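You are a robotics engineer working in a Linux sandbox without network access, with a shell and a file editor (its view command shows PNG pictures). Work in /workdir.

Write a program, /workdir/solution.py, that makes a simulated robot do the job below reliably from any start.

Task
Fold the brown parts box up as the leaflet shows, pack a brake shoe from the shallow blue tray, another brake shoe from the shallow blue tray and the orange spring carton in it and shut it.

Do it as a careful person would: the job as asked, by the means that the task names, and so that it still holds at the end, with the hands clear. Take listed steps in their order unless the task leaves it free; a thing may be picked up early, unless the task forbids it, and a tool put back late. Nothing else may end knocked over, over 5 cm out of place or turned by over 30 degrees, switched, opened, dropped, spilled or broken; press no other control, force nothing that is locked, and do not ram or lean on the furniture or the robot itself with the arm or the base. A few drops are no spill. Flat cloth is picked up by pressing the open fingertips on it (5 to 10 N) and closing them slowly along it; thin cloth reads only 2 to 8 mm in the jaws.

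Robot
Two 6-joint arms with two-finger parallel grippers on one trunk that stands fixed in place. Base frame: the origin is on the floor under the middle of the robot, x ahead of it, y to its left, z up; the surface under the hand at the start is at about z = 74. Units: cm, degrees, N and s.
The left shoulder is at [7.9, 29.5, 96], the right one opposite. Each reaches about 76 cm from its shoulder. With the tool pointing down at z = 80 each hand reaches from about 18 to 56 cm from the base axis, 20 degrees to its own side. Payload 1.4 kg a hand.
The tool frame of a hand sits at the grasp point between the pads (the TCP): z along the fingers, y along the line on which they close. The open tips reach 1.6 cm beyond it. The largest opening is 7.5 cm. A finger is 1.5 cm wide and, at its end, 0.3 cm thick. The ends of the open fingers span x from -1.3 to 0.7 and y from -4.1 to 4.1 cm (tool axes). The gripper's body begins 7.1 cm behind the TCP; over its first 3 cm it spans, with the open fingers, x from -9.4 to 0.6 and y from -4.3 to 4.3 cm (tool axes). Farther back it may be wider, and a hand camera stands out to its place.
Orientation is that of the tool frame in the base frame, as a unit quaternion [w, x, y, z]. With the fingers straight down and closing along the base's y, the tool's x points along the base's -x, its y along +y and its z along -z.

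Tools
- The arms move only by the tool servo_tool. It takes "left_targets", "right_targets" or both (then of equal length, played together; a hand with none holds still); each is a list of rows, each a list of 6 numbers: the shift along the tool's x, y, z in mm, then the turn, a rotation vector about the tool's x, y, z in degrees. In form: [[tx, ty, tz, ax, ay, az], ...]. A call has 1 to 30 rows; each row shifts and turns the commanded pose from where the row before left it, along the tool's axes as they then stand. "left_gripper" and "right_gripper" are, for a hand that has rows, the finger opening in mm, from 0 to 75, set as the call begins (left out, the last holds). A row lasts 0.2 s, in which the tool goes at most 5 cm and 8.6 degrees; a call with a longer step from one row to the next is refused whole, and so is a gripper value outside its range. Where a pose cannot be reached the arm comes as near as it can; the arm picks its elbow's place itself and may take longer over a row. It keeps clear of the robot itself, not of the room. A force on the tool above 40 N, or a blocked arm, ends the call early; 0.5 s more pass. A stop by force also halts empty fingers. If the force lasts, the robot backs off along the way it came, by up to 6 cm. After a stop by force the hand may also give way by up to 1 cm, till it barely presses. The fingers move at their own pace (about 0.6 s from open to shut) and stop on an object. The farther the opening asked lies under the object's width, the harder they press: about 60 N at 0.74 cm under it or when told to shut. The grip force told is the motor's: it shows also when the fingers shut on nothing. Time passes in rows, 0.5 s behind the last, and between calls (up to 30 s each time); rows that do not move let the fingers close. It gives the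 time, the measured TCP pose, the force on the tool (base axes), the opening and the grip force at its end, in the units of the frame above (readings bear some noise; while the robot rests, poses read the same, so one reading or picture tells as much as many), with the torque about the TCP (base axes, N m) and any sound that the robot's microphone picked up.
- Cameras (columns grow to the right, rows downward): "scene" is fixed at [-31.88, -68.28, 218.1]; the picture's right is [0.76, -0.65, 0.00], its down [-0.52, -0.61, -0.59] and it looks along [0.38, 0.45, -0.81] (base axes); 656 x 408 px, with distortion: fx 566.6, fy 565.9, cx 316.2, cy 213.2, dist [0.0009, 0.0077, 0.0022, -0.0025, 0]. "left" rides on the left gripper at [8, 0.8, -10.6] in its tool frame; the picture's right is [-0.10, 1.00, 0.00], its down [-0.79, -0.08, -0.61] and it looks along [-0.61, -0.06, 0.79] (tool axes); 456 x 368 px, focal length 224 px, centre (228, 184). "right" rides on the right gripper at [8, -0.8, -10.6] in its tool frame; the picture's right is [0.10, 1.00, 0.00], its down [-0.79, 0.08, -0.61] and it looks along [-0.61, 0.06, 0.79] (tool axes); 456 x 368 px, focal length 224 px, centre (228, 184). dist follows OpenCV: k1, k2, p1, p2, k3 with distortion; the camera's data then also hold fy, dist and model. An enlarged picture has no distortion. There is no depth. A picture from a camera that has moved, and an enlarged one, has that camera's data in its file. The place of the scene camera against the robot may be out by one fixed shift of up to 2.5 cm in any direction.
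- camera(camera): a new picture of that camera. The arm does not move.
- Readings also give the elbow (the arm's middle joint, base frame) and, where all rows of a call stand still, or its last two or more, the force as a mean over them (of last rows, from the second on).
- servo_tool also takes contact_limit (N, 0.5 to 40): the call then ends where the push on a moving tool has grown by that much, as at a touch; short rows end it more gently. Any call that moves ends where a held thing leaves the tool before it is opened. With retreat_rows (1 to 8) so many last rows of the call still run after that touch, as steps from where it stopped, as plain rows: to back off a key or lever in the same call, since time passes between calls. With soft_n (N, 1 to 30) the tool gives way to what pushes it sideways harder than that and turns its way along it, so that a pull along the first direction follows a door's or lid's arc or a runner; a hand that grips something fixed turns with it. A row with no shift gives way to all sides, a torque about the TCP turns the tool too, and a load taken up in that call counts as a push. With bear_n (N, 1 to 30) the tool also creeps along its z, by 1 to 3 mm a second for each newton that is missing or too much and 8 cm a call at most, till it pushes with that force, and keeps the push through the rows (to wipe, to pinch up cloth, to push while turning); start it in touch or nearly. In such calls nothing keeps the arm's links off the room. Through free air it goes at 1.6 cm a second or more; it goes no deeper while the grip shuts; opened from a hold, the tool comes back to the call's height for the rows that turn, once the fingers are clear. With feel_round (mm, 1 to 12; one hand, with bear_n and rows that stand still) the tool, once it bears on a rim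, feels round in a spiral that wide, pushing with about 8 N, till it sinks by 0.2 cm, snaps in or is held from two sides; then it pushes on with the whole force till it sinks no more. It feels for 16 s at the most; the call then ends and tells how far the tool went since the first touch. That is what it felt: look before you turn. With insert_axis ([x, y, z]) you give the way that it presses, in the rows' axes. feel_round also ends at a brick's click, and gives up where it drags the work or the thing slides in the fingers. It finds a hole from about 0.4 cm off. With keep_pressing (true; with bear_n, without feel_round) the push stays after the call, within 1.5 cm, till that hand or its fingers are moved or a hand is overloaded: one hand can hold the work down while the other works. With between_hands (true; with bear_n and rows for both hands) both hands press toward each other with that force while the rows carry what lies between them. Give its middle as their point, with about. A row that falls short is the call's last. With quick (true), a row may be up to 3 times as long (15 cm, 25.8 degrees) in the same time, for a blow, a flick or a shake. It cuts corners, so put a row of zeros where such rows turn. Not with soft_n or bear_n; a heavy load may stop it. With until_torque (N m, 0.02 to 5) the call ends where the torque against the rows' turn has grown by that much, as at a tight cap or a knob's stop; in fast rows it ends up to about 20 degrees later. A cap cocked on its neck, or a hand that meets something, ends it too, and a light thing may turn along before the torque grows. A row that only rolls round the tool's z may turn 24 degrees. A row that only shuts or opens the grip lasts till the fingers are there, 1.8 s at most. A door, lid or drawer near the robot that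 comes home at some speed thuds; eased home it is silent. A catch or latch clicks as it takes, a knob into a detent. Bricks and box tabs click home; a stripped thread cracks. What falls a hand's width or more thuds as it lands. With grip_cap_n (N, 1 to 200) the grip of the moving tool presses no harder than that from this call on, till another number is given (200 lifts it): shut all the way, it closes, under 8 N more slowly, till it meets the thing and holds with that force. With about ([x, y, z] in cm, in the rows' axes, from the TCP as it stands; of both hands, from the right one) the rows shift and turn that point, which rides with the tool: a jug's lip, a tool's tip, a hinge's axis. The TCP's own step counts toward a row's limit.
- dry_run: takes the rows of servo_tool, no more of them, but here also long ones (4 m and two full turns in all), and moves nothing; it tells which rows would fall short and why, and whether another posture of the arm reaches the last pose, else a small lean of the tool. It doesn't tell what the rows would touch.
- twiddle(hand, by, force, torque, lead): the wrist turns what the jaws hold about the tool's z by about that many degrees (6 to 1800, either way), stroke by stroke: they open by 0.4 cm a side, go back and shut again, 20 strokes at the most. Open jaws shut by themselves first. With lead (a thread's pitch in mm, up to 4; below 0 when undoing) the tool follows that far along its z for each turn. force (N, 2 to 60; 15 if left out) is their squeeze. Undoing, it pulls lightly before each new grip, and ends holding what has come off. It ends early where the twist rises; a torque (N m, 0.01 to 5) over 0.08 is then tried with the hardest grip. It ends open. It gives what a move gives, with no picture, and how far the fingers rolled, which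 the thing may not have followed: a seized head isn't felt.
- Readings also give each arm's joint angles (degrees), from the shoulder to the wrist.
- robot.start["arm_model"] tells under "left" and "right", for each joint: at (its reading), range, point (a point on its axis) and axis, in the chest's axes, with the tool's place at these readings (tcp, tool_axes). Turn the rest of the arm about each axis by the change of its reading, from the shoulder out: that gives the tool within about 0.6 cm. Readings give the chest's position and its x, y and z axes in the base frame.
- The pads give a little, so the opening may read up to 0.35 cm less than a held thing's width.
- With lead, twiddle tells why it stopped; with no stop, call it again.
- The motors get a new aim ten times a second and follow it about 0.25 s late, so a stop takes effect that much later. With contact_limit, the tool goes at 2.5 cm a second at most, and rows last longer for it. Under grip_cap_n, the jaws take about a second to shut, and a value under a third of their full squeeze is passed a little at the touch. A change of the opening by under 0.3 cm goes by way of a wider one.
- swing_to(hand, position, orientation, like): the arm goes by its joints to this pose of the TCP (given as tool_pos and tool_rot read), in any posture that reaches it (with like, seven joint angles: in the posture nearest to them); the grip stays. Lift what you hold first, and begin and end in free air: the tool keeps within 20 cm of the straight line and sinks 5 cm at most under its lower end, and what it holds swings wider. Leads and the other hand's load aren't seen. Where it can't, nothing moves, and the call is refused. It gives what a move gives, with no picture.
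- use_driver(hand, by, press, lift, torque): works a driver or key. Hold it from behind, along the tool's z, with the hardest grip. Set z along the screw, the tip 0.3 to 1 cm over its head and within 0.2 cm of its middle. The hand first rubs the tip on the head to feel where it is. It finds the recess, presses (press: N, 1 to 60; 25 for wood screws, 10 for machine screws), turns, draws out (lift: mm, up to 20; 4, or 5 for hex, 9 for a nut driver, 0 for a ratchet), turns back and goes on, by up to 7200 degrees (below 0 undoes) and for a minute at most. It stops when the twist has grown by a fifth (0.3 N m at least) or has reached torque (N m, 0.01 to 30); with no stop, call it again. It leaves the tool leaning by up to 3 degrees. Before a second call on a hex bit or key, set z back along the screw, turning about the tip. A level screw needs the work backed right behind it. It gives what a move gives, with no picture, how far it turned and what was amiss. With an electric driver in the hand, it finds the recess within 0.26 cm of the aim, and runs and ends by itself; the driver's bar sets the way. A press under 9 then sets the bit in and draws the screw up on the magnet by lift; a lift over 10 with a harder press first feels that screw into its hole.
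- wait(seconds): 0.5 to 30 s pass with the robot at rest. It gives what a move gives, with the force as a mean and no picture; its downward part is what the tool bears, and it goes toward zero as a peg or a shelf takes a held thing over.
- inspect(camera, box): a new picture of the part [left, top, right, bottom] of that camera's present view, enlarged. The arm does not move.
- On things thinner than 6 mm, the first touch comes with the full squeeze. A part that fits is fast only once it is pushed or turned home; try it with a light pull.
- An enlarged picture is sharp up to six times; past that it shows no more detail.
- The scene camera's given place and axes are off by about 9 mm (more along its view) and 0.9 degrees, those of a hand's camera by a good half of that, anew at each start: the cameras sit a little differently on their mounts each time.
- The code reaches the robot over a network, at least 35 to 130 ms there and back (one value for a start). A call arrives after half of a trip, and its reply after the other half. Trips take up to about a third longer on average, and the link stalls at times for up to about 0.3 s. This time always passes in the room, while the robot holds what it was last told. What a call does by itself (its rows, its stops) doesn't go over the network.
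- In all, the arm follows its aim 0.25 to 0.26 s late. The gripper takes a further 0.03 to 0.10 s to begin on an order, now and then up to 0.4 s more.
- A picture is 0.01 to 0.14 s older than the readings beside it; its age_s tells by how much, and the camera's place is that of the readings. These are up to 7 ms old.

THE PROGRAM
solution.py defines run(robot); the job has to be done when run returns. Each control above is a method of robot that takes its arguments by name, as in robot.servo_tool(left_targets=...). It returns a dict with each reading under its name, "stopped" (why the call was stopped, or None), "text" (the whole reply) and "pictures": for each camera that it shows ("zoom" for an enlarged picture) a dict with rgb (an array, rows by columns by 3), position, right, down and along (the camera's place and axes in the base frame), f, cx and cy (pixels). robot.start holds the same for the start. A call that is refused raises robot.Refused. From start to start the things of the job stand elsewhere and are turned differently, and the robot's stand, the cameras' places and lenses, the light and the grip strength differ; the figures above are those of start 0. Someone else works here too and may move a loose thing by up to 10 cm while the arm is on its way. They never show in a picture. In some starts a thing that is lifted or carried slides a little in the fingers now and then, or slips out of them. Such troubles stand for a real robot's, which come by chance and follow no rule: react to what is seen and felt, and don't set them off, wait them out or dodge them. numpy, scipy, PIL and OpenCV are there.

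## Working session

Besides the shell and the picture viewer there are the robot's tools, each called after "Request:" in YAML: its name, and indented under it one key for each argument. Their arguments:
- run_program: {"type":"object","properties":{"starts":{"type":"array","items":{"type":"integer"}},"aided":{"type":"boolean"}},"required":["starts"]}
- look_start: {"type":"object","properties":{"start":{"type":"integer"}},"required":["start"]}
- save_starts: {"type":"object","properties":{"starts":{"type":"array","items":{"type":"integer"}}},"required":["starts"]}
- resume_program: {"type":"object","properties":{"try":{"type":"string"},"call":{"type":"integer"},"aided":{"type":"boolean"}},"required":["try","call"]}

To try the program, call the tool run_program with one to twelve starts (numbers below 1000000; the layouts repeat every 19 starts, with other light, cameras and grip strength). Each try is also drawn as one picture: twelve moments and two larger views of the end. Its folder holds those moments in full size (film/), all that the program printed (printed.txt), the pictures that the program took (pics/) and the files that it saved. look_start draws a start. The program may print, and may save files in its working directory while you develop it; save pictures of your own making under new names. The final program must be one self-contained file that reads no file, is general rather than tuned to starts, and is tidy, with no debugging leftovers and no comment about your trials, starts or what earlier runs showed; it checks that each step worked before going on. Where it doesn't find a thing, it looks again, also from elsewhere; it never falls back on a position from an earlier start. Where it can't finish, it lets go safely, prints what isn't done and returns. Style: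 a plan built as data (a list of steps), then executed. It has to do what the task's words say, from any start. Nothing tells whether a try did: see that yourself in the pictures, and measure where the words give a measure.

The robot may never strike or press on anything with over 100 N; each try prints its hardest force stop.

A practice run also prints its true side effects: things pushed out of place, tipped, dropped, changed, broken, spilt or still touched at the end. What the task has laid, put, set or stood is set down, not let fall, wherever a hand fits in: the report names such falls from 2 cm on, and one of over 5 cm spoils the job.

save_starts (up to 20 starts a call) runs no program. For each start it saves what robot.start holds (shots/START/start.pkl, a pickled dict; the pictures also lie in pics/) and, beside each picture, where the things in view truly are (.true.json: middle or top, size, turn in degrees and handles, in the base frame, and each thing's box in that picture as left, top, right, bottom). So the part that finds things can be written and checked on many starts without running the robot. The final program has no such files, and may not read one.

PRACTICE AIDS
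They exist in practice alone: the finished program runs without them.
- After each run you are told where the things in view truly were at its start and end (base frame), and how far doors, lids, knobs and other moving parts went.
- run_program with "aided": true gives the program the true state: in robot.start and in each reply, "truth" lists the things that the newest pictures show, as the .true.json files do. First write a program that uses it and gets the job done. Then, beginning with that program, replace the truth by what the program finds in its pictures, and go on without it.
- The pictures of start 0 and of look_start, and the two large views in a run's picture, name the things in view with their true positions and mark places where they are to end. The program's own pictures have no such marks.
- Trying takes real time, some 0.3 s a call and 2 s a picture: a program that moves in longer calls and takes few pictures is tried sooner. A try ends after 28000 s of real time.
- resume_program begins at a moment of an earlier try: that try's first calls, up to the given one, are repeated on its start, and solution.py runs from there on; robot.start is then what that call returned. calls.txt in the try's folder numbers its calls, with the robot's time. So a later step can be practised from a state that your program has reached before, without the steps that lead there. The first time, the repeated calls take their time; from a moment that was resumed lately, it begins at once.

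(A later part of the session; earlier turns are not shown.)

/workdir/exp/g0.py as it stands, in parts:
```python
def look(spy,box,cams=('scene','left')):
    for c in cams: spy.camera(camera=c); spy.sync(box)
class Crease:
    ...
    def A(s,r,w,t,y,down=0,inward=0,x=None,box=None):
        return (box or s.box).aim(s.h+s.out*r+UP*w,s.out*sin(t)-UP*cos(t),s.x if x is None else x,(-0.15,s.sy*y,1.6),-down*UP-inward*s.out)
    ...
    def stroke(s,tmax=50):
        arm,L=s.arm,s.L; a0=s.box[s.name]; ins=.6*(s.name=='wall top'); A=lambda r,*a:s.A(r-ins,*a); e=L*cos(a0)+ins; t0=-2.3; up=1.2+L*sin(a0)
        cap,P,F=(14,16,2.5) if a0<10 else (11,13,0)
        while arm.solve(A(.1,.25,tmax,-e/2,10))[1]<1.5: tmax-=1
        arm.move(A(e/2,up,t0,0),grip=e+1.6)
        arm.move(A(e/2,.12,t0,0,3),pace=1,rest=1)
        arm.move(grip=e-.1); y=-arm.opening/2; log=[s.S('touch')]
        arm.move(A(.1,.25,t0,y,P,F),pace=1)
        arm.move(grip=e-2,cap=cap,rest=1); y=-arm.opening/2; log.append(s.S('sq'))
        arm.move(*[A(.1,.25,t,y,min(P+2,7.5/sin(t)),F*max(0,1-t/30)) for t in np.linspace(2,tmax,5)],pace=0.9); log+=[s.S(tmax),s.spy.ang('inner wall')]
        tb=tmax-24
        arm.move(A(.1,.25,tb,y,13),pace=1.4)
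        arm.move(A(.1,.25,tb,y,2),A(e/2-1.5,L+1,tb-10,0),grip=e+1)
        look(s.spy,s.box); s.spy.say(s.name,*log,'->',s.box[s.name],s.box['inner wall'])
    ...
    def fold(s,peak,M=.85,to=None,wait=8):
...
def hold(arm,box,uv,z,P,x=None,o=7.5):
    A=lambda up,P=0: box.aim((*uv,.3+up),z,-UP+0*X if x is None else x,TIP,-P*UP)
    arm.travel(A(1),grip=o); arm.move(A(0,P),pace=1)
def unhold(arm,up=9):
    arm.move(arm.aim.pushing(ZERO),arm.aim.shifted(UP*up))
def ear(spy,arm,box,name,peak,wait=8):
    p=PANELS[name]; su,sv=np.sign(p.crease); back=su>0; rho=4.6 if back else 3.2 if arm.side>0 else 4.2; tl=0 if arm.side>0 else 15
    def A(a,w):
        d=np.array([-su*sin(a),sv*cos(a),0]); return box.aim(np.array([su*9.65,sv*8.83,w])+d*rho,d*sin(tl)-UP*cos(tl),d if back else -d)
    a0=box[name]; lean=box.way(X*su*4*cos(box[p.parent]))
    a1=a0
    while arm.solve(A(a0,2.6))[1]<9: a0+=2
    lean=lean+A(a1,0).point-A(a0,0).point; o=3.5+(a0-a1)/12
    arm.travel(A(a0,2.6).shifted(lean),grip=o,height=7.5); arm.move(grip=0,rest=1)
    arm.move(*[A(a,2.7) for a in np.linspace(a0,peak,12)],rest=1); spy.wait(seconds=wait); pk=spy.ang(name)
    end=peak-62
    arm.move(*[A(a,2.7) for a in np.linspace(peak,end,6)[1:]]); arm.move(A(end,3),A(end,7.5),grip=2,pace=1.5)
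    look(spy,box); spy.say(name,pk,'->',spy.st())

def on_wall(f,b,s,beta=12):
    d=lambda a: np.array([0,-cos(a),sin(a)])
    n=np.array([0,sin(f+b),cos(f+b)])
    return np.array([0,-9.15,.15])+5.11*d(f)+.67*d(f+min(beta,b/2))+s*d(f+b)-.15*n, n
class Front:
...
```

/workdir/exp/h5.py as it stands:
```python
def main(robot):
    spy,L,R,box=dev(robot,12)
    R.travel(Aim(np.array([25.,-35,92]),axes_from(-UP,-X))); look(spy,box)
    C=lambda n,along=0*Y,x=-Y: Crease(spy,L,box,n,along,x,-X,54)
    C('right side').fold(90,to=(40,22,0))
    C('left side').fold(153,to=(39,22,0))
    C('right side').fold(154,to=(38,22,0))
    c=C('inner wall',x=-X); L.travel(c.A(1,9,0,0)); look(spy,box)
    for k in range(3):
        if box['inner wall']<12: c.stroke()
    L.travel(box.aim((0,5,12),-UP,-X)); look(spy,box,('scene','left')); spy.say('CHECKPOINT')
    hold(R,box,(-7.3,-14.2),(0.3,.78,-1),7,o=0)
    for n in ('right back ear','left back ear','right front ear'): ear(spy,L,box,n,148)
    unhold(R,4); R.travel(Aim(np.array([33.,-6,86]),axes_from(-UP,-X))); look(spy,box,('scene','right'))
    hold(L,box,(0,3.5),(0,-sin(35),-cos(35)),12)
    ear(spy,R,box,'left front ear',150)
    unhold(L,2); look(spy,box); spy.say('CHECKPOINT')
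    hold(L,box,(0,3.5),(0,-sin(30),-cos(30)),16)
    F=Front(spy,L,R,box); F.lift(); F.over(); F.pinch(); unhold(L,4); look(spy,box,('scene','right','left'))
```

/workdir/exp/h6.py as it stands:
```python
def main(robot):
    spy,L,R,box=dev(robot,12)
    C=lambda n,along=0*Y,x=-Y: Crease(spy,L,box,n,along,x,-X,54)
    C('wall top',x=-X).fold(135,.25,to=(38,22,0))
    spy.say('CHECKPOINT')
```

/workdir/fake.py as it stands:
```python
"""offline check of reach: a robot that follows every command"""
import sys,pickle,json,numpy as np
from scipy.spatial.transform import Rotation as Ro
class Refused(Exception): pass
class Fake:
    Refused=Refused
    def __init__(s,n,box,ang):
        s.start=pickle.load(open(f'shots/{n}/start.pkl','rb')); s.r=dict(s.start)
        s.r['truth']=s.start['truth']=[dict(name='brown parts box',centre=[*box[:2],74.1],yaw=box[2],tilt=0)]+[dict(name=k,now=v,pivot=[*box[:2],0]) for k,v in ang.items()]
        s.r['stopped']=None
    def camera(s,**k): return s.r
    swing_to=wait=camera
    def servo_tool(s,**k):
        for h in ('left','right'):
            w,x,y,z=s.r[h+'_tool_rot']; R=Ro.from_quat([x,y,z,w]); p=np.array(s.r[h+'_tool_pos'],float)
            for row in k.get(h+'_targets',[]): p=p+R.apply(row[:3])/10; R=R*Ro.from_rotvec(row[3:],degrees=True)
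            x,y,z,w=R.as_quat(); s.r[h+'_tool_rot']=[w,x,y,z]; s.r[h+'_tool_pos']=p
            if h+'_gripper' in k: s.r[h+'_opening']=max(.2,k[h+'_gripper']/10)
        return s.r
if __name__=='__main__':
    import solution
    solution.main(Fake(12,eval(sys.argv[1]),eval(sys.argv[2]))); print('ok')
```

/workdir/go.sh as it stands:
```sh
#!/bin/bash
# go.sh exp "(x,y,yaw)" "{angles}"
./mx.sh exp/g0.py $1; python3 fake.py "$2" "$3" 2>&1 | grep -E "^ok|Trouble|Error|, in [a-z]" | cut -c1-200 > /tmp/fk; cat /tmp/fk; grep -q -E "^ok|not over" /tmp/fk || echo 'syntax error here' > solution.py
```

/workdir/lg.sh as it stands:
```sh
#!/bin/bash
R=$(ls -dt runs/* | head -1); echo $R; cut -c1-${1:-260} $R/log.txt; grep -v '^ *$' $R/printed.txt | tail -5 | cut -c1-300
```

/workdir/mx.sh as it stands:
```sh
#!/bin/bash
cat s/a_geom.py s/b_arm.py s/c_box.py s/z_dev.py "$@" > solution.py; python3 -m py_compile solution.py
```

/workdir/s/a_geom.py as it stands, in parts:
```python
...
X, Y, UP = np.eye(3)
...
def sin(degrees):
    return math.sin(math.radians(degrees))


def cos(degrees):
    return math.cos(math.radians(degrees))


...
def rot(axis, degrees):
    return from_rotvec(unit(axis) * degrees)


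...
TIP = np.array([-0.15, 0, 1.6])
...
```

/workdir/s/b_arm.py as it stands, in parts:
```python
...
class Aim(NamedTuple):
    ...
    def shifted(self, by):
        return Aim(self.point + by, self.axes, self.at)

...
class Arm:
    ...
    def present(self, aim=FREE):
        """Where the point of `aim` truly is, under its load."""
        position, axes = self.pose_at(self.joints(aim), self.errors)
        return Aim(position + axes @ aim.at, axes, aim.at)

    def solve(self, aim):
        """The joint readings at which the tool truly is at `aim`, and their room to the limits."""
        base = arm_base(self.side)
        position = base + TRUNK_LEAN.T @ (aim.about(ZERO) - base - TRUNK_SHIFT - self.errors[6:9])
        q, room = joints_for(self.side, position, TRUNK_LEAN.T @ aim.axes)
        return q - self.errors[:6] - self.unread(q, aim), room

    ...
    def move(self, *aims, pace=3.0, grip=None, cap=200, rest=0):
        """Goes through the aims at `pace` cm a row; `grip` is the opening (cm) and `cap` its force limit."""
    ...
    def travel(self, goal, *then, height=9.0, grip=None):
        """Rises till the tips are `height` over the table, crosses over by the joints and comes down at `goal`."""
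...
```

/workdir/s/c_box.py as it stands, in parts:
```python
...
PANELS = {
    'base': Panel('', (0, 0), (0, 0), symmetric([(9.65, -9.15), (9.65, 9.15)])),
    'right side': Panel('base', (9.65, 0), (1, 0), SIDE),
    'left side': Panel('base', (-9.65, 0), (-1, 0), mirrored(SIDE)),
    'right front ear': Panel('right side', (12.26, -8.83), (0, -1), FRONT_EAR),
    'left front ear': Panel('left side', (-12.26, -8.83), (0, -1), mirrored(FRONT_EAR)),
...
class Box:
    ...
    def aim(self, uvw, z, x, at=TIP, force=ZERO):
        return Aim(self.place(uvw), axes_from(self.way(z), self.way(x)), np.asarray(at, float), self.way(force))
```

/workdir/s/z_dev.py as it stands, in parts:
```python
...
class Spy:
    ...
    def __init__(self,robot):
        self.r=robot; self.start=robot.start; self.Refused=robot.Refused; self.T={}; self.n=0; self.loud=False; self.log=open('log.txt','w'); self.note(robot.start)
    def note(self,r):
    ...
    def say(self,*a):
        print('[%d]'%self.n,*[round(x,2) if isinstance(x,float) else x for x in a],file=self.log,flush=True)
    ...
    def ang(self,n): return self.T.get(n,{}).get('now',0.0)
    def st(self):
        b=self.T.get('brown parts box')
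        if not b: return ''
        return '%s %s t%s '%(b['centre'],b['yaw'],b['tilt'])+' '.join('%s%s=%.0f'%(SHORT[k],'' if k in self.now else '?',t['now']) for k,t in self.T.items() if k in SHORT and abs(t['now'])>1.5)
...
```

Request:
run_program:
  starts: [12]
  aided: true

```text
start 12: the program ran to its end; ended at 198 s after 113 calls; force stops 1, the hardest at 40 N; side effects: none; picture: runs/063_start12/film.png
truly, at the start (base frame, cm): brown parts box middle [33.1, 17.9, 74.1], turned -4.0 degrees; brake shoe middle [37.2, -21.4, 75.4], turned 109.0 degrees; brown parts box inside top [33.1, 18.1, 74.3], turned -4.0 degrees; brake shoe middle [46.3, -18.7, 75.4], turned 102.0 degrees; orange spring carton middle [55.4, -16.1, 75.4], turned 102.0 degrees; green t-shirt middle [35.5, -53.3, 79.3], its own corners (two of the hem, then the upper outer ends) [[42.1, -52.4, 74.6], [40.9, -49.8, 74.5], [44.2, -53.5, 74.5], [37.7, -42.7, 79.8]], the middle of its top edge [32.3, -49.6, 84.7], 11% lying open; brown parts box front wall middle [32.4, 6.2, 74.1], turned to -0.0 degrees (shut 90.0, open 0.0); large white tub middle [48.5, -54.0, 78.2], turned -90.0 degrees; brown parts box wall top middle [32.2, 3.3, 74.1], turned to -0.0 degrees (shut 90.0, open 0.0); brown parts box inner wall middle [32.0, 0.5, 74.1], turned to -0.0 degrees (shut 90.0, open 0.0); brown parts box left side middle [20.9, 18.7, 74.1], turned to 0.0 degrees (shut 90.0, open 0.0); brown parts box right front ear middle [44.5, 5.4, 74.1], turned to -0.0 degrees (shut 90.0, open 0.0); brown parts box right side middle [45.3, 17.1, 74.1], turned to 0.0 degrees (shut 90.0, open 0.0); brown parts box back wall middle [33.9, 29.6, 74.1], turned to -0.0 degrees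 (shut 90.0, open 0.0); red t-shirt middle [59.3, -53.4, 79.3], its own corners (two of the hem, then the upper outer ends) [[58.4, -46.9, 74.6], [55.8, -48.1, 74.5], [59.5, -44.8, 74.5], [48.7, -51.3, 79.8]], the middle of its top edge [55.6, -56.7, 84.7], 11% lying open; brown parts box left back ear middle [21.7, 30.4, 74.1], turned to 0.0 degrees (shut 90.0, open 0.0)
truly, at the end (base frame, cm): brown parts box middle [39.0, 21.3, 74.2], turned 2.0 degrees; brake shoe middle [37.2, -21.4, 75.4], turned 109.0 degrees; brown parts box inside top [38.9, 21.5, 74.3], turned 2.0 degrees; brake shoe middle [46.3, -18.7, 75.4], turned 102.0 degrees; orange spring carton middle [55.4, -16.1, 75.4], turned 102.0 degrees; brown parts box inner wall middle [39.5, 3.9, 74.2], turned to -0.1 degrees (shut 90.0, open 0.0); brown parts box wall top middle [39.4, 6.7, 74.2], turned to 0.2 degrees (shut 90.0, open 0.0); brown parts box front wall middle [39.3, 9.6, 74.2], turned to -0.0 degrees (shut 90.0, open 0.0); brown parts box left front ear middle [28.7, 9.4, 76.7], turned to -17.2 degrees (shut 90.0, open 0.0); brown parts box right front ear middle [50.2, 10.2, 76.7], turned to -25.3 degrees (shut 90.0, open 0.0); brown parts box left side middle [29.2, 21.0, 76.7], turned to 88.1 degrees (shut 90.0, open 0.0); brown parts box right side middle [48.6, 21.6, 76.7], turned to 90.9 degrees (shut 90.0, open 0.0); shallow blue tray middle [46.3, -18.7, 74.5], turned 106.0 degrees; green t-shirt middle [35.5, -53.3, 79.3], its own corners (two of the hem, then the upper outer ends) [[42.1, -52.4, 74.6], [40.9, -49.8, 74.5], [44.2, -53.5, 74.5], [37.7, -42.7, 79.8]], the middle of its top edge [32.3, -49.6, 84.7], 11% lying open; brown parts box back wall middle [38.6, 33.1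, 74.2], turned to -0.2 degrees (shut 90.0, open 0.0); brown parts box left back ear middle [28.0, 32.5, 76.7], turned to -17.7 degrees (shut 90.0, open 0.0)
truly, parts that move: brown parts box front wall turns from 90 (shut) to 0 (open) degrees: -0 at the start, -0 to 0.5 on the way, -0 at the end; brown parts box wall top turns from 90 (shut) to 0 (open) degrees: -0 at the start, -0.1 to 0.2 on the way, 0.2 at the end; brown parts box inner wall turns from 90 (shut) to 0 (open) degrees: -0 at the start, -0.1 to -0 on the way, -0.1 at the end; brown parts box left side turns from 90 (shut) to 0 (open) degrees: 0 at the start, 0 to 150 on the way, 88.1 at the end; brown parts box right front ear turns from 90 (shut) to 0 (open) degrees: -0 at the start, -49.3 to -0 on the way, -25.3 at the end; brown parts box right side turns from 90 (shut) to 0 (open) degrees: 0 at the start, 0 to 153.5 on the way, 90.9 at the end; brown parts box back wall turns from 90 (shut) to 0 (open) degrees: -0 at the start, -0.4 to 0.4 on the way, -0.2 at the end; brown parts box left back ear turns from 90 (shut) to 0 (open) degrees: 0 at the start, -36.5 to 0.2 on the way, -17.7 at the end
```

```bash
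cd /workdir && ./lg.sh 180 | grep -v -E "gather|take"
```

```text
runs/063_start12
[17] right side touch:1(o5.00,g0,F2,e-0.1,0.1) sq:0(o4.91,g13,F18,e-0.2,0.1) 50:53(o4.64,g8,F17,e-0.3,0.2) -0.0 -> 19.4 -0.0
[27] right side touch:20(o4.74,g0,F4,e-0.3,0.1) sq:20(o4.63,g8,F15,e-0.4,0.1) 50:74(o4.42,g7,F16,e-0.4,0.2) -0.0 -> 35.4 -0.0
[36]   -> [38.2, 21.4, 74.1] 1.0 t0 RS=48
[49] left side touch:1(o5.06,g3,F11,e-0.0,0.1) sq:1(o4.95,g15,F21,e-0.1,0.0) 50:53(o4.64,g15,F12,e-0.2,0.3) -0.1 -> 19.6 -0.1
[59] left side touch:21(o4.77,g2,F8,e0.0,0.1) sq:21(o4.59,g11,F18,e-0.1,0.1) 50:74(o4.35,g8,F11,e-0.2,0.3) -0.1 -> 36.2 -0.1
[66] roll slide 0 t28.1:118(o0.20,g58,F4,e-0.1,0.1) 0 117.9
[70]   -> [40.1, 22.0, 74.1] 2.0 t0 LS=62 RS=48
[76] roll slide 10.0 t62.7:147(o0.30,g58,F11,e-0.3,0.7) 8 150.0
[80]   -> [38.0, 22.2, 74.2] 3.0 t0 LS=89 RS=35 lbe=-18 lfe=-18
[90] roll slide 0 t27.1:112(o0.24,g57,F11,e0.0,0.4) 0 112.1
[94]   -> [37.2, 21.6, 74.2] 1.0 t0 LS=88 RS=60 lbe=-18 lfe?=-17
[100] roll slide 7.0 t64.2:149(o0.35,g58,F11,e0.2,0.3) 8 153.5
[104]   -> [39.0, 21.3, 74.2] 2.0 t0 LS=88 rfe=-25 RS=91 lbe=-18 rbe=-26 lfe=-17
[109]    call servo_tool stopped in row 3 (left hand): the force on the tool passed its limit a [39.56, 3.9, 75.87] [-0.4, 0.0, -0.6] 6.67 [39.0, 21.3, 74.2] 2.0 t0 LS=88 rfe=-25 R
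TROUBLE the left arm was halted: stopped in row 3 (left hand): the force on the tool passed its limit at 40 N (the readings are from after the stop); the commanded pose is now the 
```

```bash
cd /workdir && python3 - <<'E'
g=open('exp/g0.py').read()
g=g.replace("arm.move(A(e/2,.12,t0,0,3),pace=1,rest=1)","arm.move(A(e/2,.7,t0,0),pace=1); arm.move(A(e/2,.12,t0,0,3),pace=.12,rest=1)")
g=g.replace("arm.travel(A(1),grip=o); arm.move(A(0,P),pace=1)","arm.travel(A(.6),grip=o); arm.move(A(0,3),A(0,P),pace=.12)")
open('exp/g0.py','w').write(g)
h=open('exp/h5.py').read()
h=''.join(l for l in h.splitlines(True) if '.fold(' not in l)
open('exp/h6.py','w').write(h)
E
./mx.sh exp/g0.py exp/h6.py
```

```text
(no output)
```

Request:
resume_program:
  try: "063_start12"
  call: 104
  aided: true

```text
start 12: the program ran to its end; ended at 345 s after 71 calls; force stops 0; side effects: none; picture: runs/064_start12/film.png
truly, at the start (base frame, cm): brown parts box middle [33.1, 17.9, 74.1], turned -4.0 degrees; brake shoe middle [37.2, -21.4, 75.4], turned 109.0 degrees; brown parts box inside top [33.1, 18.1, 74.3], turned -4.0 degrees; brake shoe middle [46.3, -18.7, 75.4], turned 102.0 degrees; orange spring carton middle [55.4, -16.1, 75.4], turned 102.0 degrees; green t-shirt middle [35.5, -53.3, 79.3], its own corners (two of the hem, then the upper outer ends) [[42.1, -52.4, 74.6], [40.9, -49.8, 74.5], [44.2, -53.5, 74.5], [37.7, -42.7, 79.8]], the middle of its top edge [32.3, -49.6, 84.7], 11% lying open; brown parts box front wall middle [32.4, 6.2, 74.1], turned to -0.0 degrees (shut 90.0, open 0.0); large white tub middle [48.5, -54.0, 78.2], turned -90.0 degrees; brown parts box wall top middle [32.2, 3.3, 74.1], turned to -0.0 degrees (shut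 90.0, open 0.0); brown parts box inner wall middle [32.0, 0.5, 74.1], turned to -0.0 degrees (shut 90.0, open 0.0); brown parts box left side middle [20.9, 18.7, 74.1], turned to 0.0 degrees (shut 90.0, open 0.0); brown parts box right front ear middle [44.5, 5.4, 74.1], turned to -0.0 degrees (shut 90.0, open 0.0); brown parts box right side middle [45.3, 17.1, 74.1], turned to 0.0 degrees (shut 90.0, open 0.0); brown parts box back wall middle [33.9, 29.6, 74.1], turned to -0.0 degrees (shut 90.0, open 0.0); red t-shirt middle [59.3, -53.4, 79.3], its own corners (two of the hem, then the upper outer ends) [[58.4, -46.9, 74.6], [55.8, -48.1, 74.5], [59.5, -44.8, 74.5], [48.7, -51.3, 79.8]], the middle of its top edge [55.6, -56.7, 84.7], 11% lying open; brown parts box left back ear middle [21.7, 30.4, 74.1], turned to 0.0 degrees (shut 90.0, open 0.0)
truly, at the end (base frame, cm): brown parts box middle [45.2, 25.6, 74.2], turned -30.0 degrees; brake shoe middle [37.2, -21.4, 75.4], turned 109.0 degrees; brown parts box inside top [45.3, 25.7, 74.3], turned -30.0 degrees; brake shoe middle [46.3, -18.7, 75.4], turned 102.0 degrees; orange spring carton middle [55.4, -16.1, 75.4], turned 102.0 degrees; brown parts box right front ear middle [46.2, 12.8, 76.7], turned to 53.4 degrees (shut 90.0, open 0.0); brown parts box front wall middle [39.3, 15.4, 74.2], turned to 0.0 degrees (shut 90.0, open 0.0); brown parts box wall top middle [37.8, 13.0, 74.2], turned to -1.2 degrees (shut 90.0, open 0.0); brown parts box inner wall middle [36.4, 10.6, 74.9], turned to 17.6 degrees (shut 90.0, open 0.0); brown parts box right side middle [53.5, 20.7, 76.7], turned to 90.7 degrees (shut 90.0, open 0.0); brown parts box left front ear middle [30.2, 20.9, 76.7], turned to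 -16.8 degrees (shut 90.0, open 0.0); brown parts box left side middle [36.9, 30.5, 76.7], turned to 88.6 degrees (shut 90.0, open 0.0); brown parts box right back ear middle [55.6, 29.8, 76.7], turned to 87.5 degrees (shut 90.0, open 0.0); shallow blue tray middle [46.3, -18.7, 74.5], turned 106.0 degrees; brown parts box back wall middle [51.2, 35.7, 74.1], turned to 0.0 degrees (shut 90.0, open 0.0); box leaflet middle [76.1, 17.3, 87.3], turned -99.0 degrees
truly, parts that move: brown parts box front wall turns from 90 (shut) to 0 (open) degrees: -0 at the start, -1.7 to 2 on the way, 0 at the end; brown parts box wall top turns from 90 (shut) to 0 (open) degrees: -0 at the start, -1.2 to 7.6 on the way, -1.2 at the end; brown parts box inner wall turns from 90 (shut) to 0 (open) degrees: -0 at the start, -0.1 to 53.4 on the way, 17.6 at the end; brown parts box left side turns from 90 (shut) to 0 (open) degrees: 0 at the start, 0 to 150 on the way, 88.6 at the end; brown parts box right front ear turns from 90 (shut) to 0 (open) degrees: -0 at the start, -49.3 to 113.8 on the way, 53.4 at the end; brown parts box right side turns from 90 (shut) to 0 (open) degrees: 0 at the start, 0 to 153.5 on the way, 90.7 at the end; brown parts box back wall turns from 90 (shut) to 0 (open) degrees: -0 at the start, -2.2 to 0.8 on the way, 0 at the end; brown parts box left back ear turns from 90 (shut) to 0 (open) degrees: 0 at the start, -36.5 to 146 on the way, 84.8 at the end
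```

```bash
cd /workdir && ./lg.sh 200 | grep -v -E "gather|take" | sed '7,$s/[rl]be?*=[0-9]* *//g'
```

```text
runs/064_start12
[24] inner wall touch:0(o5.02,g0,F4,e-0.1,0.1) sq:1(o4.94,g13,F17,e-0.3,0.1) 50:9(o3.07,g0,F10,e-0.5,-0.5) 8.8 -> 8.0 8.0
[35] inner wall touch:8(o5.03,g2,F4,e-0.0,0.1) sq:9(o4.92,g10,F16,e-0.2,0.1) 50:53(o4.46,g13,F12,e-0.1,0.2) 53.4 -> 23.7 23.7
[38] CHECKPOINT
[49] right back ear 149.4 -> [39.1, 21.7, 74.2] 2.0 t0 RS=91 rbe=88 rfe=-25 LS?=88 IW=24 lbe=-18 lfe?=-17
[58] left back ear 146.0 -> [39.1, 21.7, 74.2] 2.0 t0 RS=91 rbe=88 rfe=-25 LS=89 IW=24 lbe=85 lfe?=-17
[66] right front ear 113.8 -> [45.2, 25.6, 74.2] -30.0 t0 RS=91 rfe=53 LS=89 IW=18 lfe?=-17
TROUBLE the left hand cannot reach its place [('run', 419), ('main', 554), ('hold', 496), ('travel', 245), ('move', 222)]
```

```bash
cd /workdir && ls runs/064_start12/film runs/064_start12/pics/*.png | tr '\n' ' '; sed -n '160,172p' runs/064_start12/calls.txt | tr '\n' ';'; python3 - <<'E'
import cv2,glob,numpy as np
f=sorted(glob.glob('runs/064_start12/film/*.png'))[7:11]
im=[cv2.imread(x) for x in f]; print(im[0].shape)
im=[cv2.resize(i,(640,int(640*i.shape[0]/i.shape[1]))) for i in im]
cv2.imwrite('v/a.png',np.vstack([np.hstack(im[:2]),np.hstack(im[2:])]))
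E
```

```text
runs/064_start12/pics/130_left.png runs/064_start12/pics/138_scene.png runs/064_start12/pics/140_scene.png runs/064_start12/pics/141_left.png runs/064_start12/pics/143_scene.png runs/064_start12/pics/144_left.png runs/064_start12/pics/155_scene.png runs/064_start12/pics/156_left.png runs/064_start12/pics/167_scene.png runs/064_start12/pics/168_left.png runs/064_start12/pics/170_scene.png runs/064_start12/pics/171_left.png runs/064_start12/pics/183_scene.png runs/064_start12/pics/184_left.png runs/064_start12/pics/193_scene.png runs/064_start12/pics/194_left.png runs/064_start12/pics/202_scene.png runs/064_start12/pics/203_left.png runs/064_start12/pics/206_scene.png runs/064_start12/pics/207_right.png runs/064_start12/pics/208_scene.png  runs/064_start12/film: 00_0s.png 01_25s.png 02_49s.png 03_77s.png 04_102s.png 05_133s.png 06_167s.png 07_196s.png 08_234s.png 09_277s.png 10_333s.png 11_345s.png 160 312.1 s servo_tool;161 312.2 s camera;162 312.3 s camera;163 317.1 s servo_tool;164 318.9 s servo_tool;165 324.8 s servo_tool;166 333.4 s wait;167 336.4 s servo_tool;168 338.2 s servo_tool;169 338.3 s camera;170 338.5 s camera;171 340.3 s servo_tool;172 344.3 s servo_tool;(400, 640, 3)
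```

View /workdir/v/a.png

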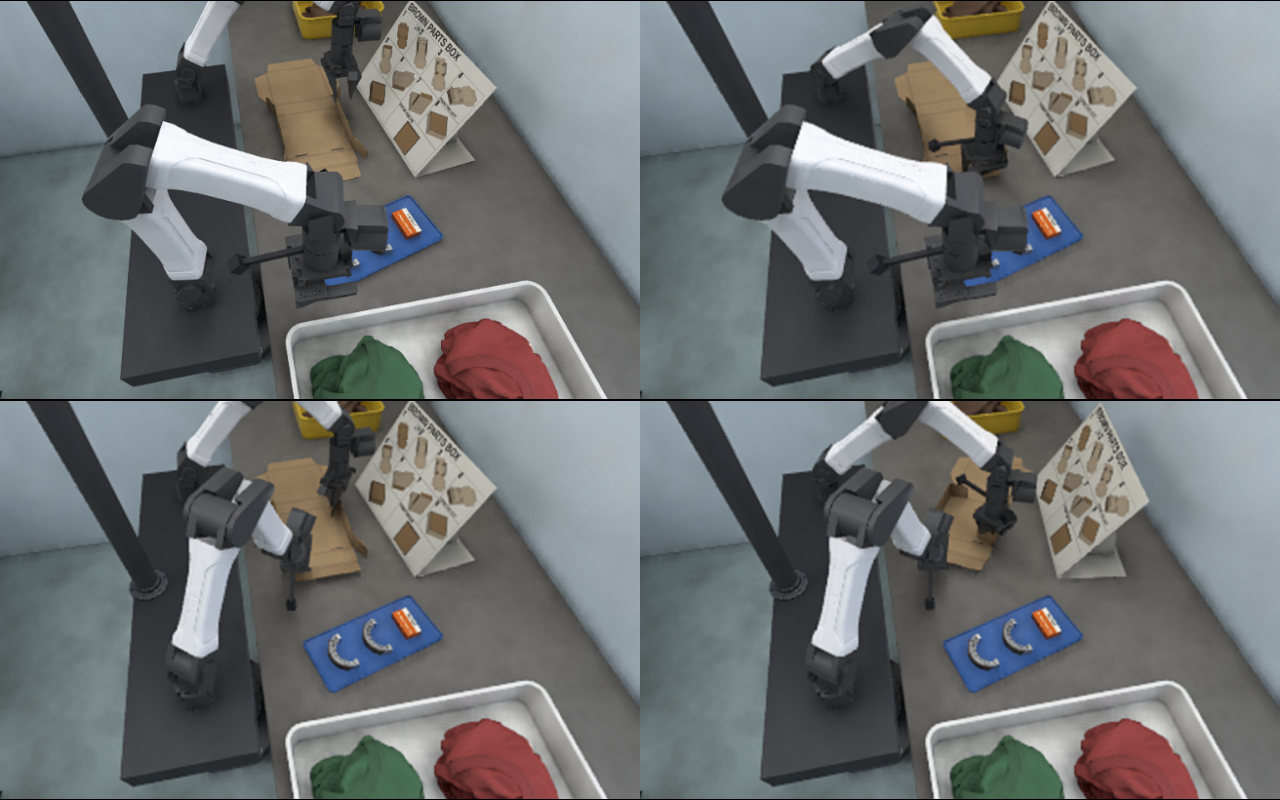

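```bash
cd /workdir && python3 - <<'E'
g=open('exp/g0.py').read()
g=g.replace("    arm.move(*[A(a,2.7) for a in np.linspace(a0,peak,12)],rest=1)","""    if spy.fine:
        spy.say('gripped',a0,arm.opening,spy.st())
        for a0 in range(int(a0),int(a0)+50,10): arm.move(A(a0,2.7)); spy.say(a0,arm.opening,arm.present().point-arm.aim.point,arm.reply['left_wrist_force'],arm.reply['right_wrist_force'],arm.reply['right_tool_pos'],spy.st())
    arm.move(*[A(a,2.7) for a in np.linspace(a0,peak,12)],rest=1)""").replace("height=7.5); arm.move(grip=0,rest=1)","height=7.5); spy.fine and spy.say('down',spy.st()); arm.move(grip=0,rest=1)")
open('exp/g0.py','w').write(g)
z=open('s/z_dev.py').read().replace("self.loud=False;","self.loud=self.fine=False;"); open('s/z_dev.py','w').write(z)
h=open('exp/h6.py').read()
h=''.join(l for l in h.splitlines(True) if 'inner wall' not in l and 'range(3)' not in l)
h=h.replace("for n in ('right back ear','left back ear','right front ear'): ear(spy,L,box,n,148)","spy.fine=1; ear(spy,L,box,'right front ear',148); spy.fine=0")
open('exp/h6.py','w').write(h)
E
./mx.sh exp/g0.py exp/h6.py
```

```text
(no output)
```

Request:
resume_program:
  try: "064_start12"
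  call: 162
  aided: true

```text
start 12: the program ran to its end; ended at 376 s after 35 calls; force stops 0; side effects: none; picture: runs/065_start12/film.png
truly, at the start (base frame, cm): brown parts box middle [33.1, 17.9, 74.1], turned -4.0 degrees; brake shoe middle [37.2, -21.4, 75.4], turned 109.0 degrees; brown parts box inside top [33.1, 18.1, 74.3], turned -4.0 degrees; brake shoe middle [46.3, -18.7, 75.4], turned 102.0 degrees; orange spring carton middle [55.4, -16.1, 75.4], turned 102.0 degrees; green t-shirt middle [35.5, -53.3, 79.3], its own corners (two of the hem, then the upper outer ends) [[42.1, -52.4, 74.6], [40.9, -49.8, 74.5], [44.2, -53.5, 74.5], [37.7, -42.7, 79.8]], the middle of its top edge [32.3, -49.6, 84.7], 11% lying open; brown parts box front wall middle [32.4, 6.2, 74.1], turned to -0.0 degrees (shut 90.0, open 0.0); large white tub middle [48.5, -54.0, 78.2], turned -90.0 degrees; brown parts box wall top middle [32.2, 3.3, 74.1], turned to -0.0 degrees (shut 90.0, open 0.0); brown parts box inner wall middle [32.0, 0.5, 74.1], turned to -0.0 degrees (shut 90.0, open 0.0); brown parts box left side middle [20.9, 18.7, 74.1], turned to 0.0 degrees (shut 90.0, open 0.0); brown parts box right front ear middle [44.5, 5.4, 74.1], turned to -0.0 degrees (shut 90.0, open 0.0); brown parts box right side middle [45.3, 17.1, 74.1], turned to 0.0 degrees (shut 90.0, open 0.0); brown parts box back wall middle [33.9, 29.6, 74.1], turned to -0.0 degrees (shut 90.0, open 0.0); red t-shirt middle [59.3, -53.4, 79.3], its own corners (two of the hem, then the upper outer ends) [[58.4, -46.9, 74.6], [55.8, -48.1, 74.5], [59.5, -44.8, 74.5], [48.7, -51.3, 79.8]], the middle of its top edge [55.6, -56.7, 84.7], 11% lying open; brown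 parts box left back ear middle [21.7, 30.4, 74.1], turned to 0.0 degrees (shut 90.0, open 0.0)
truly, at the end (base frame, cm): brown parts box middle [48.1, 25.2, 74.2], turned -44.0 degrees; brake shoe middle [37.2, -21.4, 75.4], turned 109.0 degrees; brown parts box inside top [48.3, 25.3, 74.3], turned -44.0 degrees; brake shoe middle [46.3, -18.7, 75.4], turned 102.0 degrees; orange spring carton middle [55.4, -16.1, 75.4], turned 102.0 degrees; brown parts box right front ear middle [45.9, 12.2, 76.7], turned to 46.5 degrees (shut 90.0, open 0.0); brown parts box front wall middle [39.9, 16.8, 74.2], turned to 0.3 degrees (shut 90.0, open 0.0); brown parts box wall top middle [37.9, 14.8, 74.2], turned to -1.1 degrees (shut 90.0, open 0.0); brown parts box inner wall middle [36.0, 12.8, 74.9], turned to 17.6 degrees (shut 90.0, open 0.0); brown parts box right side middle [55.0, 18.5, 76.7], turned to 90.9 degrees (shut 90.0, open 0.0); brown parts box left front ear middle [32.5, 24.3, 76.7], turned to -16.9 degrees (shut 90.0, open 0.0); brown parts box left side middle [41.2, 32.0, 76.7], turned to 88.6 degrees (shut 90.0, open 0.0); brown parts box right back ear middle [59.2, 26.9, 76.7], turned to 87.6 degrees (shut 90.0, open 0.0); shallow blue tray middle [46.3, -18.7, 74.5], turned 106.0 degrees; brown parts box left back ear middle [49.6, 36.5, 76.8], turned to 85.0 degrees (shut 90.0, open 0.0); brown parts box back wall middle [56.3, 33.6, 74.2], turned to -0.2 degrees (shut 90.0, open 0.0)
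truly, parts that move: brown parts box front wall turns from 90 (shut) to 0 (open) degrees: -0 at the start, -1.7 to 2.2 on the way, 0.3 at the end; brown parts box wall top turns from 90 (shut) to 0 (open) degrees: -0 at the start, -1.6 to 7.6 on the way, -1.1 at the end; brown parts box inner wall turns from 90 (shut) to 0 (open) degrees: -0 at the start, -0.1 to 53.4 on the way, 17.6 at the end; brown parts box left side turns from 90 (shut) to 0 (open) degrees: 0 at the start, 0 to 90.9 on the way, 88.6 at the end; brown parts box right front ear turns from 90 (shut) to 0 (open) degrees: -0 at the start, -25.3 to 100 on the way, 46.5 at the end; brown parts box right side turns from 90 (shut) to 0 (open) degrees: 0 at the start, 0 to 92.1 on the way, 90.9 at the end; brown parts box back wall turns from 90 (shut) to 0 (open) degrees: -0 at the start, -1.8 to 0.6 on the way, -0.2 at the end; brown parts box left back ear turns from 90 (shut) to 0 (open) degrees: 0 at the start, -18.7 to 146 on the way, 85 at the end
```

```bash
cd /workdir && ./lg.sh 230 | grep -v -E "gather|take" | sed 's/[rl]be?*=[0-9]* *//g'
```

```text
runs/065_start12
[15] CHECKPOINT
[18] down [39.1, 20.8, 74.2] 2.0 t0 lfe=-17 IW=18 LS=89 rfe=-25 RS=91
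[19] gripped 6.8 0.2 [40.2, 20.8, 74.5] 1.0 t2 lfe=-17 IW=18 FW=2 LS=89 rfe=5 RS=88
[20] 6 0.2 [ 0.84 -0.19  0.01] [3.7, 0.2, -1.2] [-1.9, -2.6, 11.1] [31.86, 5.71, 76.02] [40.2, 20.8, 74.4] 1.0 t2 lfe=-17 IW=18 FW=2 LS=89 rfe=4 RS=92
[21] 16 0.2 [ 0.86 -0.18 -0.02] [1.7, -0.6, -0.8] [-1.3, -2.4, 11.9] [31.86, 5.71, 76.02] [40.2, 20.8, 74.4] 1.0 t2 lfe=-17 IW=18 FW=2 BW=-2 LS=89 rfe=13 RS=92
[22] 26 0.2 [ 0.86 -0.21  0.09] [4.1, -1.0, -0.4] [-1.2, -2.4, 12.3] [31.87, 5.71, 76.02] [40.2, 20.8, 74.5] 1.0 t2 lfe=-17 IW=18 BW=-2 LS=89 rfe=23 RS=92
[23] 36 0.2 [ 0.91 -0.24  0.13] [4.1, 0.4, 1.2] [-1.9, -2.4, 12.5] [31.86, 5.71, 76.02] [40.2, 20.8, 74.5] 1.0 t2 lfe=-17 IW=18 BW=-2 LS=89 rfe=32 RS=92
[24] 46 0.2 [ 0.93 -0.28  0.23] [3.8, -0.5, -0.5] [-1.9, -2.8, 12.5] [31.86, 5.71, 76.02] [40.2, 20.8, 74.5] 1.0 t2 lfe=-17 IW=18 BW=-2 LS=89 rfe=42 RS=92
[30] right front ear 100.0 -> [48.1, 25.2, 74.2] -44.0 t0 lfe=-17 IW=18 LS=89 rfe=46 RS=91
TROUBLE the left hand cannot reach its place [('run', 419), ('main', 554), ('hold', 496), ('travel', 245), ('move', 222)]
```

```bash
cd /workdir
python3 - <<'E'
g=open('exp/g0.py').read()
i=g.index("def ear("); j=g.index("def on_wall(")
g=g[:i]+'''def ear(spy,arm,box,name,peak,wait=8):
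    p=PANELS[name]; su,sv=np.sign(p.crease); far=su>0; rho=4.6 if far else 3.2 if arm.side>0 else 3.8; tl=0 if arm.side>0 else 15
    def A(a,w,D=0,side=86):
        T=rot(Y,su*(90-side)); d=T@np.array([-su*sin(a),sv*cos(a),0]); up=T@UP
        return box.aim(np.array([su*9.65,sv*8.83,.15])+up*w+d*rho,d*sin(tl)-up*cos(tl),d if far else -d,TIP,-D*UP)
    for k in range(3):
        a0=a1=box[name]
        while arm.solve(A(a0,2.5))[1]<7: a0+=2
        arm.travel(A(a0,2.5).shifted(A(a1,2.5,0,box[p.parent]).point-A(a0,2.5).point),grip=3.5+(a0-a1)/20,height=7.5); arm.move(grip=0,rest=1)
        last=a0-a1<15; top=peak if last else 2*a0+22; g=spy.st()[:30]
        arm.move(*[A(a,2.5,2) for a in np.linspace(a0,top,12)],rest=1)
        if last: spy.wait(seconds=wait)
        pk=spy.ang(name); end=top*.58 if last else max(a0,top*.5)
        arm.move(*[A(a,2.5) for a in np.linspace(top,end,6)[1:]]); arm.move(A(end,2.8),A(end,7.5),grip=2,pace=1.5)
        look(spy,box); spy.say(name,g,a0,pk,'->',spy.st())
        if last: break

'''+g[j:]
open('exp/g0.py','w').write(g)
E
./go.sh exp/h6.py "(39,21.7,2)" "{'left side':88,'right side':90,'inner wall':20,'front wall':45,'left front ear':-17,'right front ear':-23}" | tail -5
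```

```text
ok
```

Request:
resume_program:
  try: "064_start12"
  call: 162
  aided: true

```text
start 12: the program ran to its end; ended at 475 s after 80 calls; force stops 0; side effects: kit box front is still touched; kit box inner is still touched; picture: runs/066_start12/film.png
truly, at the start (base frame, cm): brown parts box middle [33.1, 17.9, 74.1], turned -4.0 degrees; brake shoe middle [37.2, -21.4, 75.4], turned 109.0 degrees; brown parts box inside top [33.1, 18.1, 74.3], turned -4.0 degrees; brake shoe middle [46.3, -18.7, 75.4], turned 102.0 degrees; orange spring carton middle [55.4, -16.1, 75.4], turned 102.0 degrees; green t-shirt middle [35.5, -53.3, 79.3], its own corners (two of the hem, then the upper outer ends) [[42.1, -52.4, 74.6], [40.9, -49.8, 74.5], [44.2, -53.5, 74.5], [37.7, -42.7, 79.8]], the middle of its top edge [32.3, -49.6, 84.7], 11% lying open; brown parts box front wall middle [32.4, 6.2, 74.1], turned to -0.0 degrees (shut 90.0, open 0.0); large white tub middle [48.5, -54.0, 78.2], turned -90.0 degrees; brown parts box wall top middle [32.2, 3.3, 74.1], turned to -0.0 degrees (shut 90.0, open 0.0); brown parts box inner wall middle [32.0, 0.5, 74.1], turned to -0.0 degrees (shut 90.0, open 0.0); brown parts box left side middle [20.9, 18.7, 74.1], turned to 0.0 degrees (shut 90.0, open 0.0); brown parts box right front ear middle [44.5, 5.4, 74.1], turned to -0.0 degrees (shut 90.0, open 0.0); brown parts box right side middle [45.3, 17.1, 74.1], turned to 0.0 degrees (shut 90.0, open 0.0); brown parts box back wall middle [33.9, 29.6, 74.1], turned to -0.0 degrees (shut 90.0, open 0.0); red t-shirt middle [59.3, -53.4, 79.3], its own corners (two of the hem, then the upper outer ends) [[58.4, -46.9, 74.6], [55.8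, -48.1, 74.5], [59.5, -44.8, 74.5], [48.7, -51.3, 79.8]], the middle of its top edge [55.6, -56.7, 84.7], 11% lying open; brown parts box left back ear middle [21.7, 30.4, 74.1], turned to 0.0 degrees (shut 90.0, open 0.0)
truly, at the end (base frame, cm): brown parts box middle [40.0, 20.7, 74.2], turned 7.0 degrees; brake shoe middle [37.2, -21.4, 75.4], turned 109.0 degrees; brown parts box inside top [40.0, 20.9, 74.3], turned 7.0 degrees; brake shoe middle [46.3, -18.7, 75.4], turned 102.0 degrees; orange spring carton middle [55.4, -16.1, 75.4], turned 102.0 degrees; brown parts box inner wall middle [41.1, 12.2, 77.1], turned to 121.8 degrees (shut 90.0, open 0.0); brown parts box front wall middle [41.1, 11.6, 76.7], turned to 90.6 degrees (shut 90.0, open 0.0); brown parts box wall top middle [41.1, 11.9, 79.4], turned to 57.5 degrees (shut 90.0, open 0.0); brown parts box left front ear middle [34.3, 11.1, 76.8], turned to 90.0 degrees (shut 90.0, open 0.0); brown parts box left back ear middle [32.1, 28.9, 76.8], turned to 85.3 degrees (shut 90.0, open 0.0); brown parts box right back ear middle [45.8, 30.4, 76.8], turned to 87.5 degrees (shut 90.0, open 0.0); brown parts box back wall middle [38.7, 32.3, 74.2], turned to 0.0 degrees (shut 90.0, open 0.0); brown parts box left side middle [30.4, 19.5, 76.7], turned to 87.8 degrees (shut 90.0, open 0.0); brown parts box right side middle [49.7, 21.8, 76.7], turned to 87.8 degrees (shut 90.0, open 0.0); brown parts box lid middle [37.3, 43.5, 74.2], turned to -0.1 degrees (shut 90.0, open 0.0); brown parts box right lid wing middle [48.4, 45.1, 74.2], turned to 0.2 degrees (shut 90.0, open 0.0)
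truly, parts that move: brown parts box front wall turns from 90 (shut) to 0 (open) degrees: -0 at the start, -0.3 to 90.6 on the way, 90.6 at the end; brown parts box wall top turns from 90 (shut) to 0 (open) degrees: -0 at the start, -0.8 to 57.5 on the way, 57.5 at the end; brown parts box inner wall turns from 90 (shut) to 0 (open) degrees: -0 at the start, -0 to 125.3 on the way, 121.8 at the end; brown parts box left side turns from 90 (shut) to 0 (open) degrees: 0 at the start, 0 to 89.1 on the way, 87.8 at the end; brown parts box right front ear turns from 90 (shut) to 0 (open) degrees: -0 at the start, -25.2 to 146.3 on the way, 90 at the end; brown parts box right side turns from 90 (shut) to 0 (open) degrees: 0 at the start, 0 to 90.8 on the way, 87.8 at the end; brown parts box back wall turns from 90 (shut) to 0 (open) degrees: -0 at the start, -1.6 to 0.1 on the way, 0 at the end; brown parts box left back ear turns from 90 (shut) to 0 (open) degrees: 0 at the start, 0 to 85.4 on the way, 85.3 at the end
```

```bash
cd /workdir && ./lg.sh 230 | grep -v -E "gather|take" | sed 's/[rl]be?*=[0-9]* *//g'
```

```text
runs/066_start12
[15] CHECKPOINT
[24] right front ear [39.3, 20.2, 74.4] 1.0 t2 lfe= 4.8 29.0 -> [39.3, 20.2, 74.2] 1.0 t0 lfe=-18 IW=21 BW?=-2 LS=88 rfe=4 RS=87
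[32] right front ear [39.3, 20.3, 74.2] 1.0 t0 lfe= 4.4 146.3 -> [39.3, 20.3, 74.2] 1.0 t0 lfe=-18 IW=21 LS=88 rfe=84 RS=86
[45] left front ear [39.2, 20.3, 74.1] 1.0 t0 lfe= 36.5 95.3 -> [39.2, 20.3, 74.1] 1.0 t0 lfe=48 IW=21 LS=85 rfe=84 RS=86
[53] left front ear [39.2, 20.3, 74.1] 1.0 t0 lfe= 48.1 133.5 -> [40.0, 20.7, 74.1] 7.0 t0 lfe=79 IW=21 LS=83 rfe=84 RS=86
[56] CHECKPOINT
[61] 90 [-0.17 -6.22  8.66] [-0.17  0.43  0.02] 0.0 [40.0, 20.7, 74.1] 7.0 t0 lfe=91 WT=8 IW=40 FW=90 LS=81 rfe=90 RS=86
[64] free [ -0.03 -16.88   5.14] [-0.04  0.08 -0.01] 0.0 [40.0, 20.7, 74.1] 7.0 t0 lfe=79 IW=24 FW=44 LS=81 rfe=87 RS=86
[67] up [-0.25 -5.69  6.97] [-0.25 -0.14 -0.48] 4.54 [40.0, 20.7, 74.1] 7.0 t0 lfe=92 WT=15 IW=62 FW=91 LS=81 rfe=92 RS=86
[68] 90 [-0.21 -5.79  5.11] [-0.21 -0.58 -0.82] 4.58 [40.0, 20.7, 74.1] 7.0 t0 lfe=91 WT=12 IW=98 FW=90 LS=81 rfe=90 RS=86
[69] 120 [-0.19 -5.81  4.79] [-0.19 -0.13  0.66] 4.6 [40.0, 20.7, 74.1] 7.0 t0 lfe=91 WT=13 IW=103 FW=91 LS=82 rfe=92 RS=86
[70] pinch [-0.12 -5.67  4.7 ] [-0.12  0.01  0.57] 2.3 [40.0, 20.7, 74.1] 7.0 t0 lfe=90 WT=16 IW=115 FW=90 LS=83 rfe=90 RS=86
[71] upright [-0.15 -8.37  4.04] [-0.15  0.48 -0.04] 1.77 [40.0, 20.7, 74.1] 7.0 t0 lfe=90 WT=29 IW=118 FW=90 LS=85 rfe=90 RS=86
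[72] eased [ 0.01 -8.21  4.52] [0.01 0.64 0.44] 2.66 [40.0, 20.7, 74.1] 7.0 t0 lfe=89 WT=18 IW=110 FW=87 LS=86 rfe=89 RS=86
[73] deeper [ 0.06 -7.92  2.4 ] [0.06 0.13 1.1 ] 2.6 [40.0, 20.7, 74.1] 7.0 t0 lfe=90 WT=25 IW=125 FW=90 LS=86 rfe=90 RS=86
[75] pinch [ 0.22 -8.98  2.21] [ 0.22 -0.13  0.91] 0.83 [40.0, 20.7, 74.1] 7.0 t0 lfe=90 WT=56 IW=123 FW=91 LS=88 rfe=90 RS=88
[76] held [ 0.22 -8.98  2.21] [ 0.22 -0.13  0.91] 0.83 [40.0, 20.7, 74.1] 7.0 t0 lfe=90 WT=57 IW=122 FW=91 LS=88 rfe=90 RS=88
```

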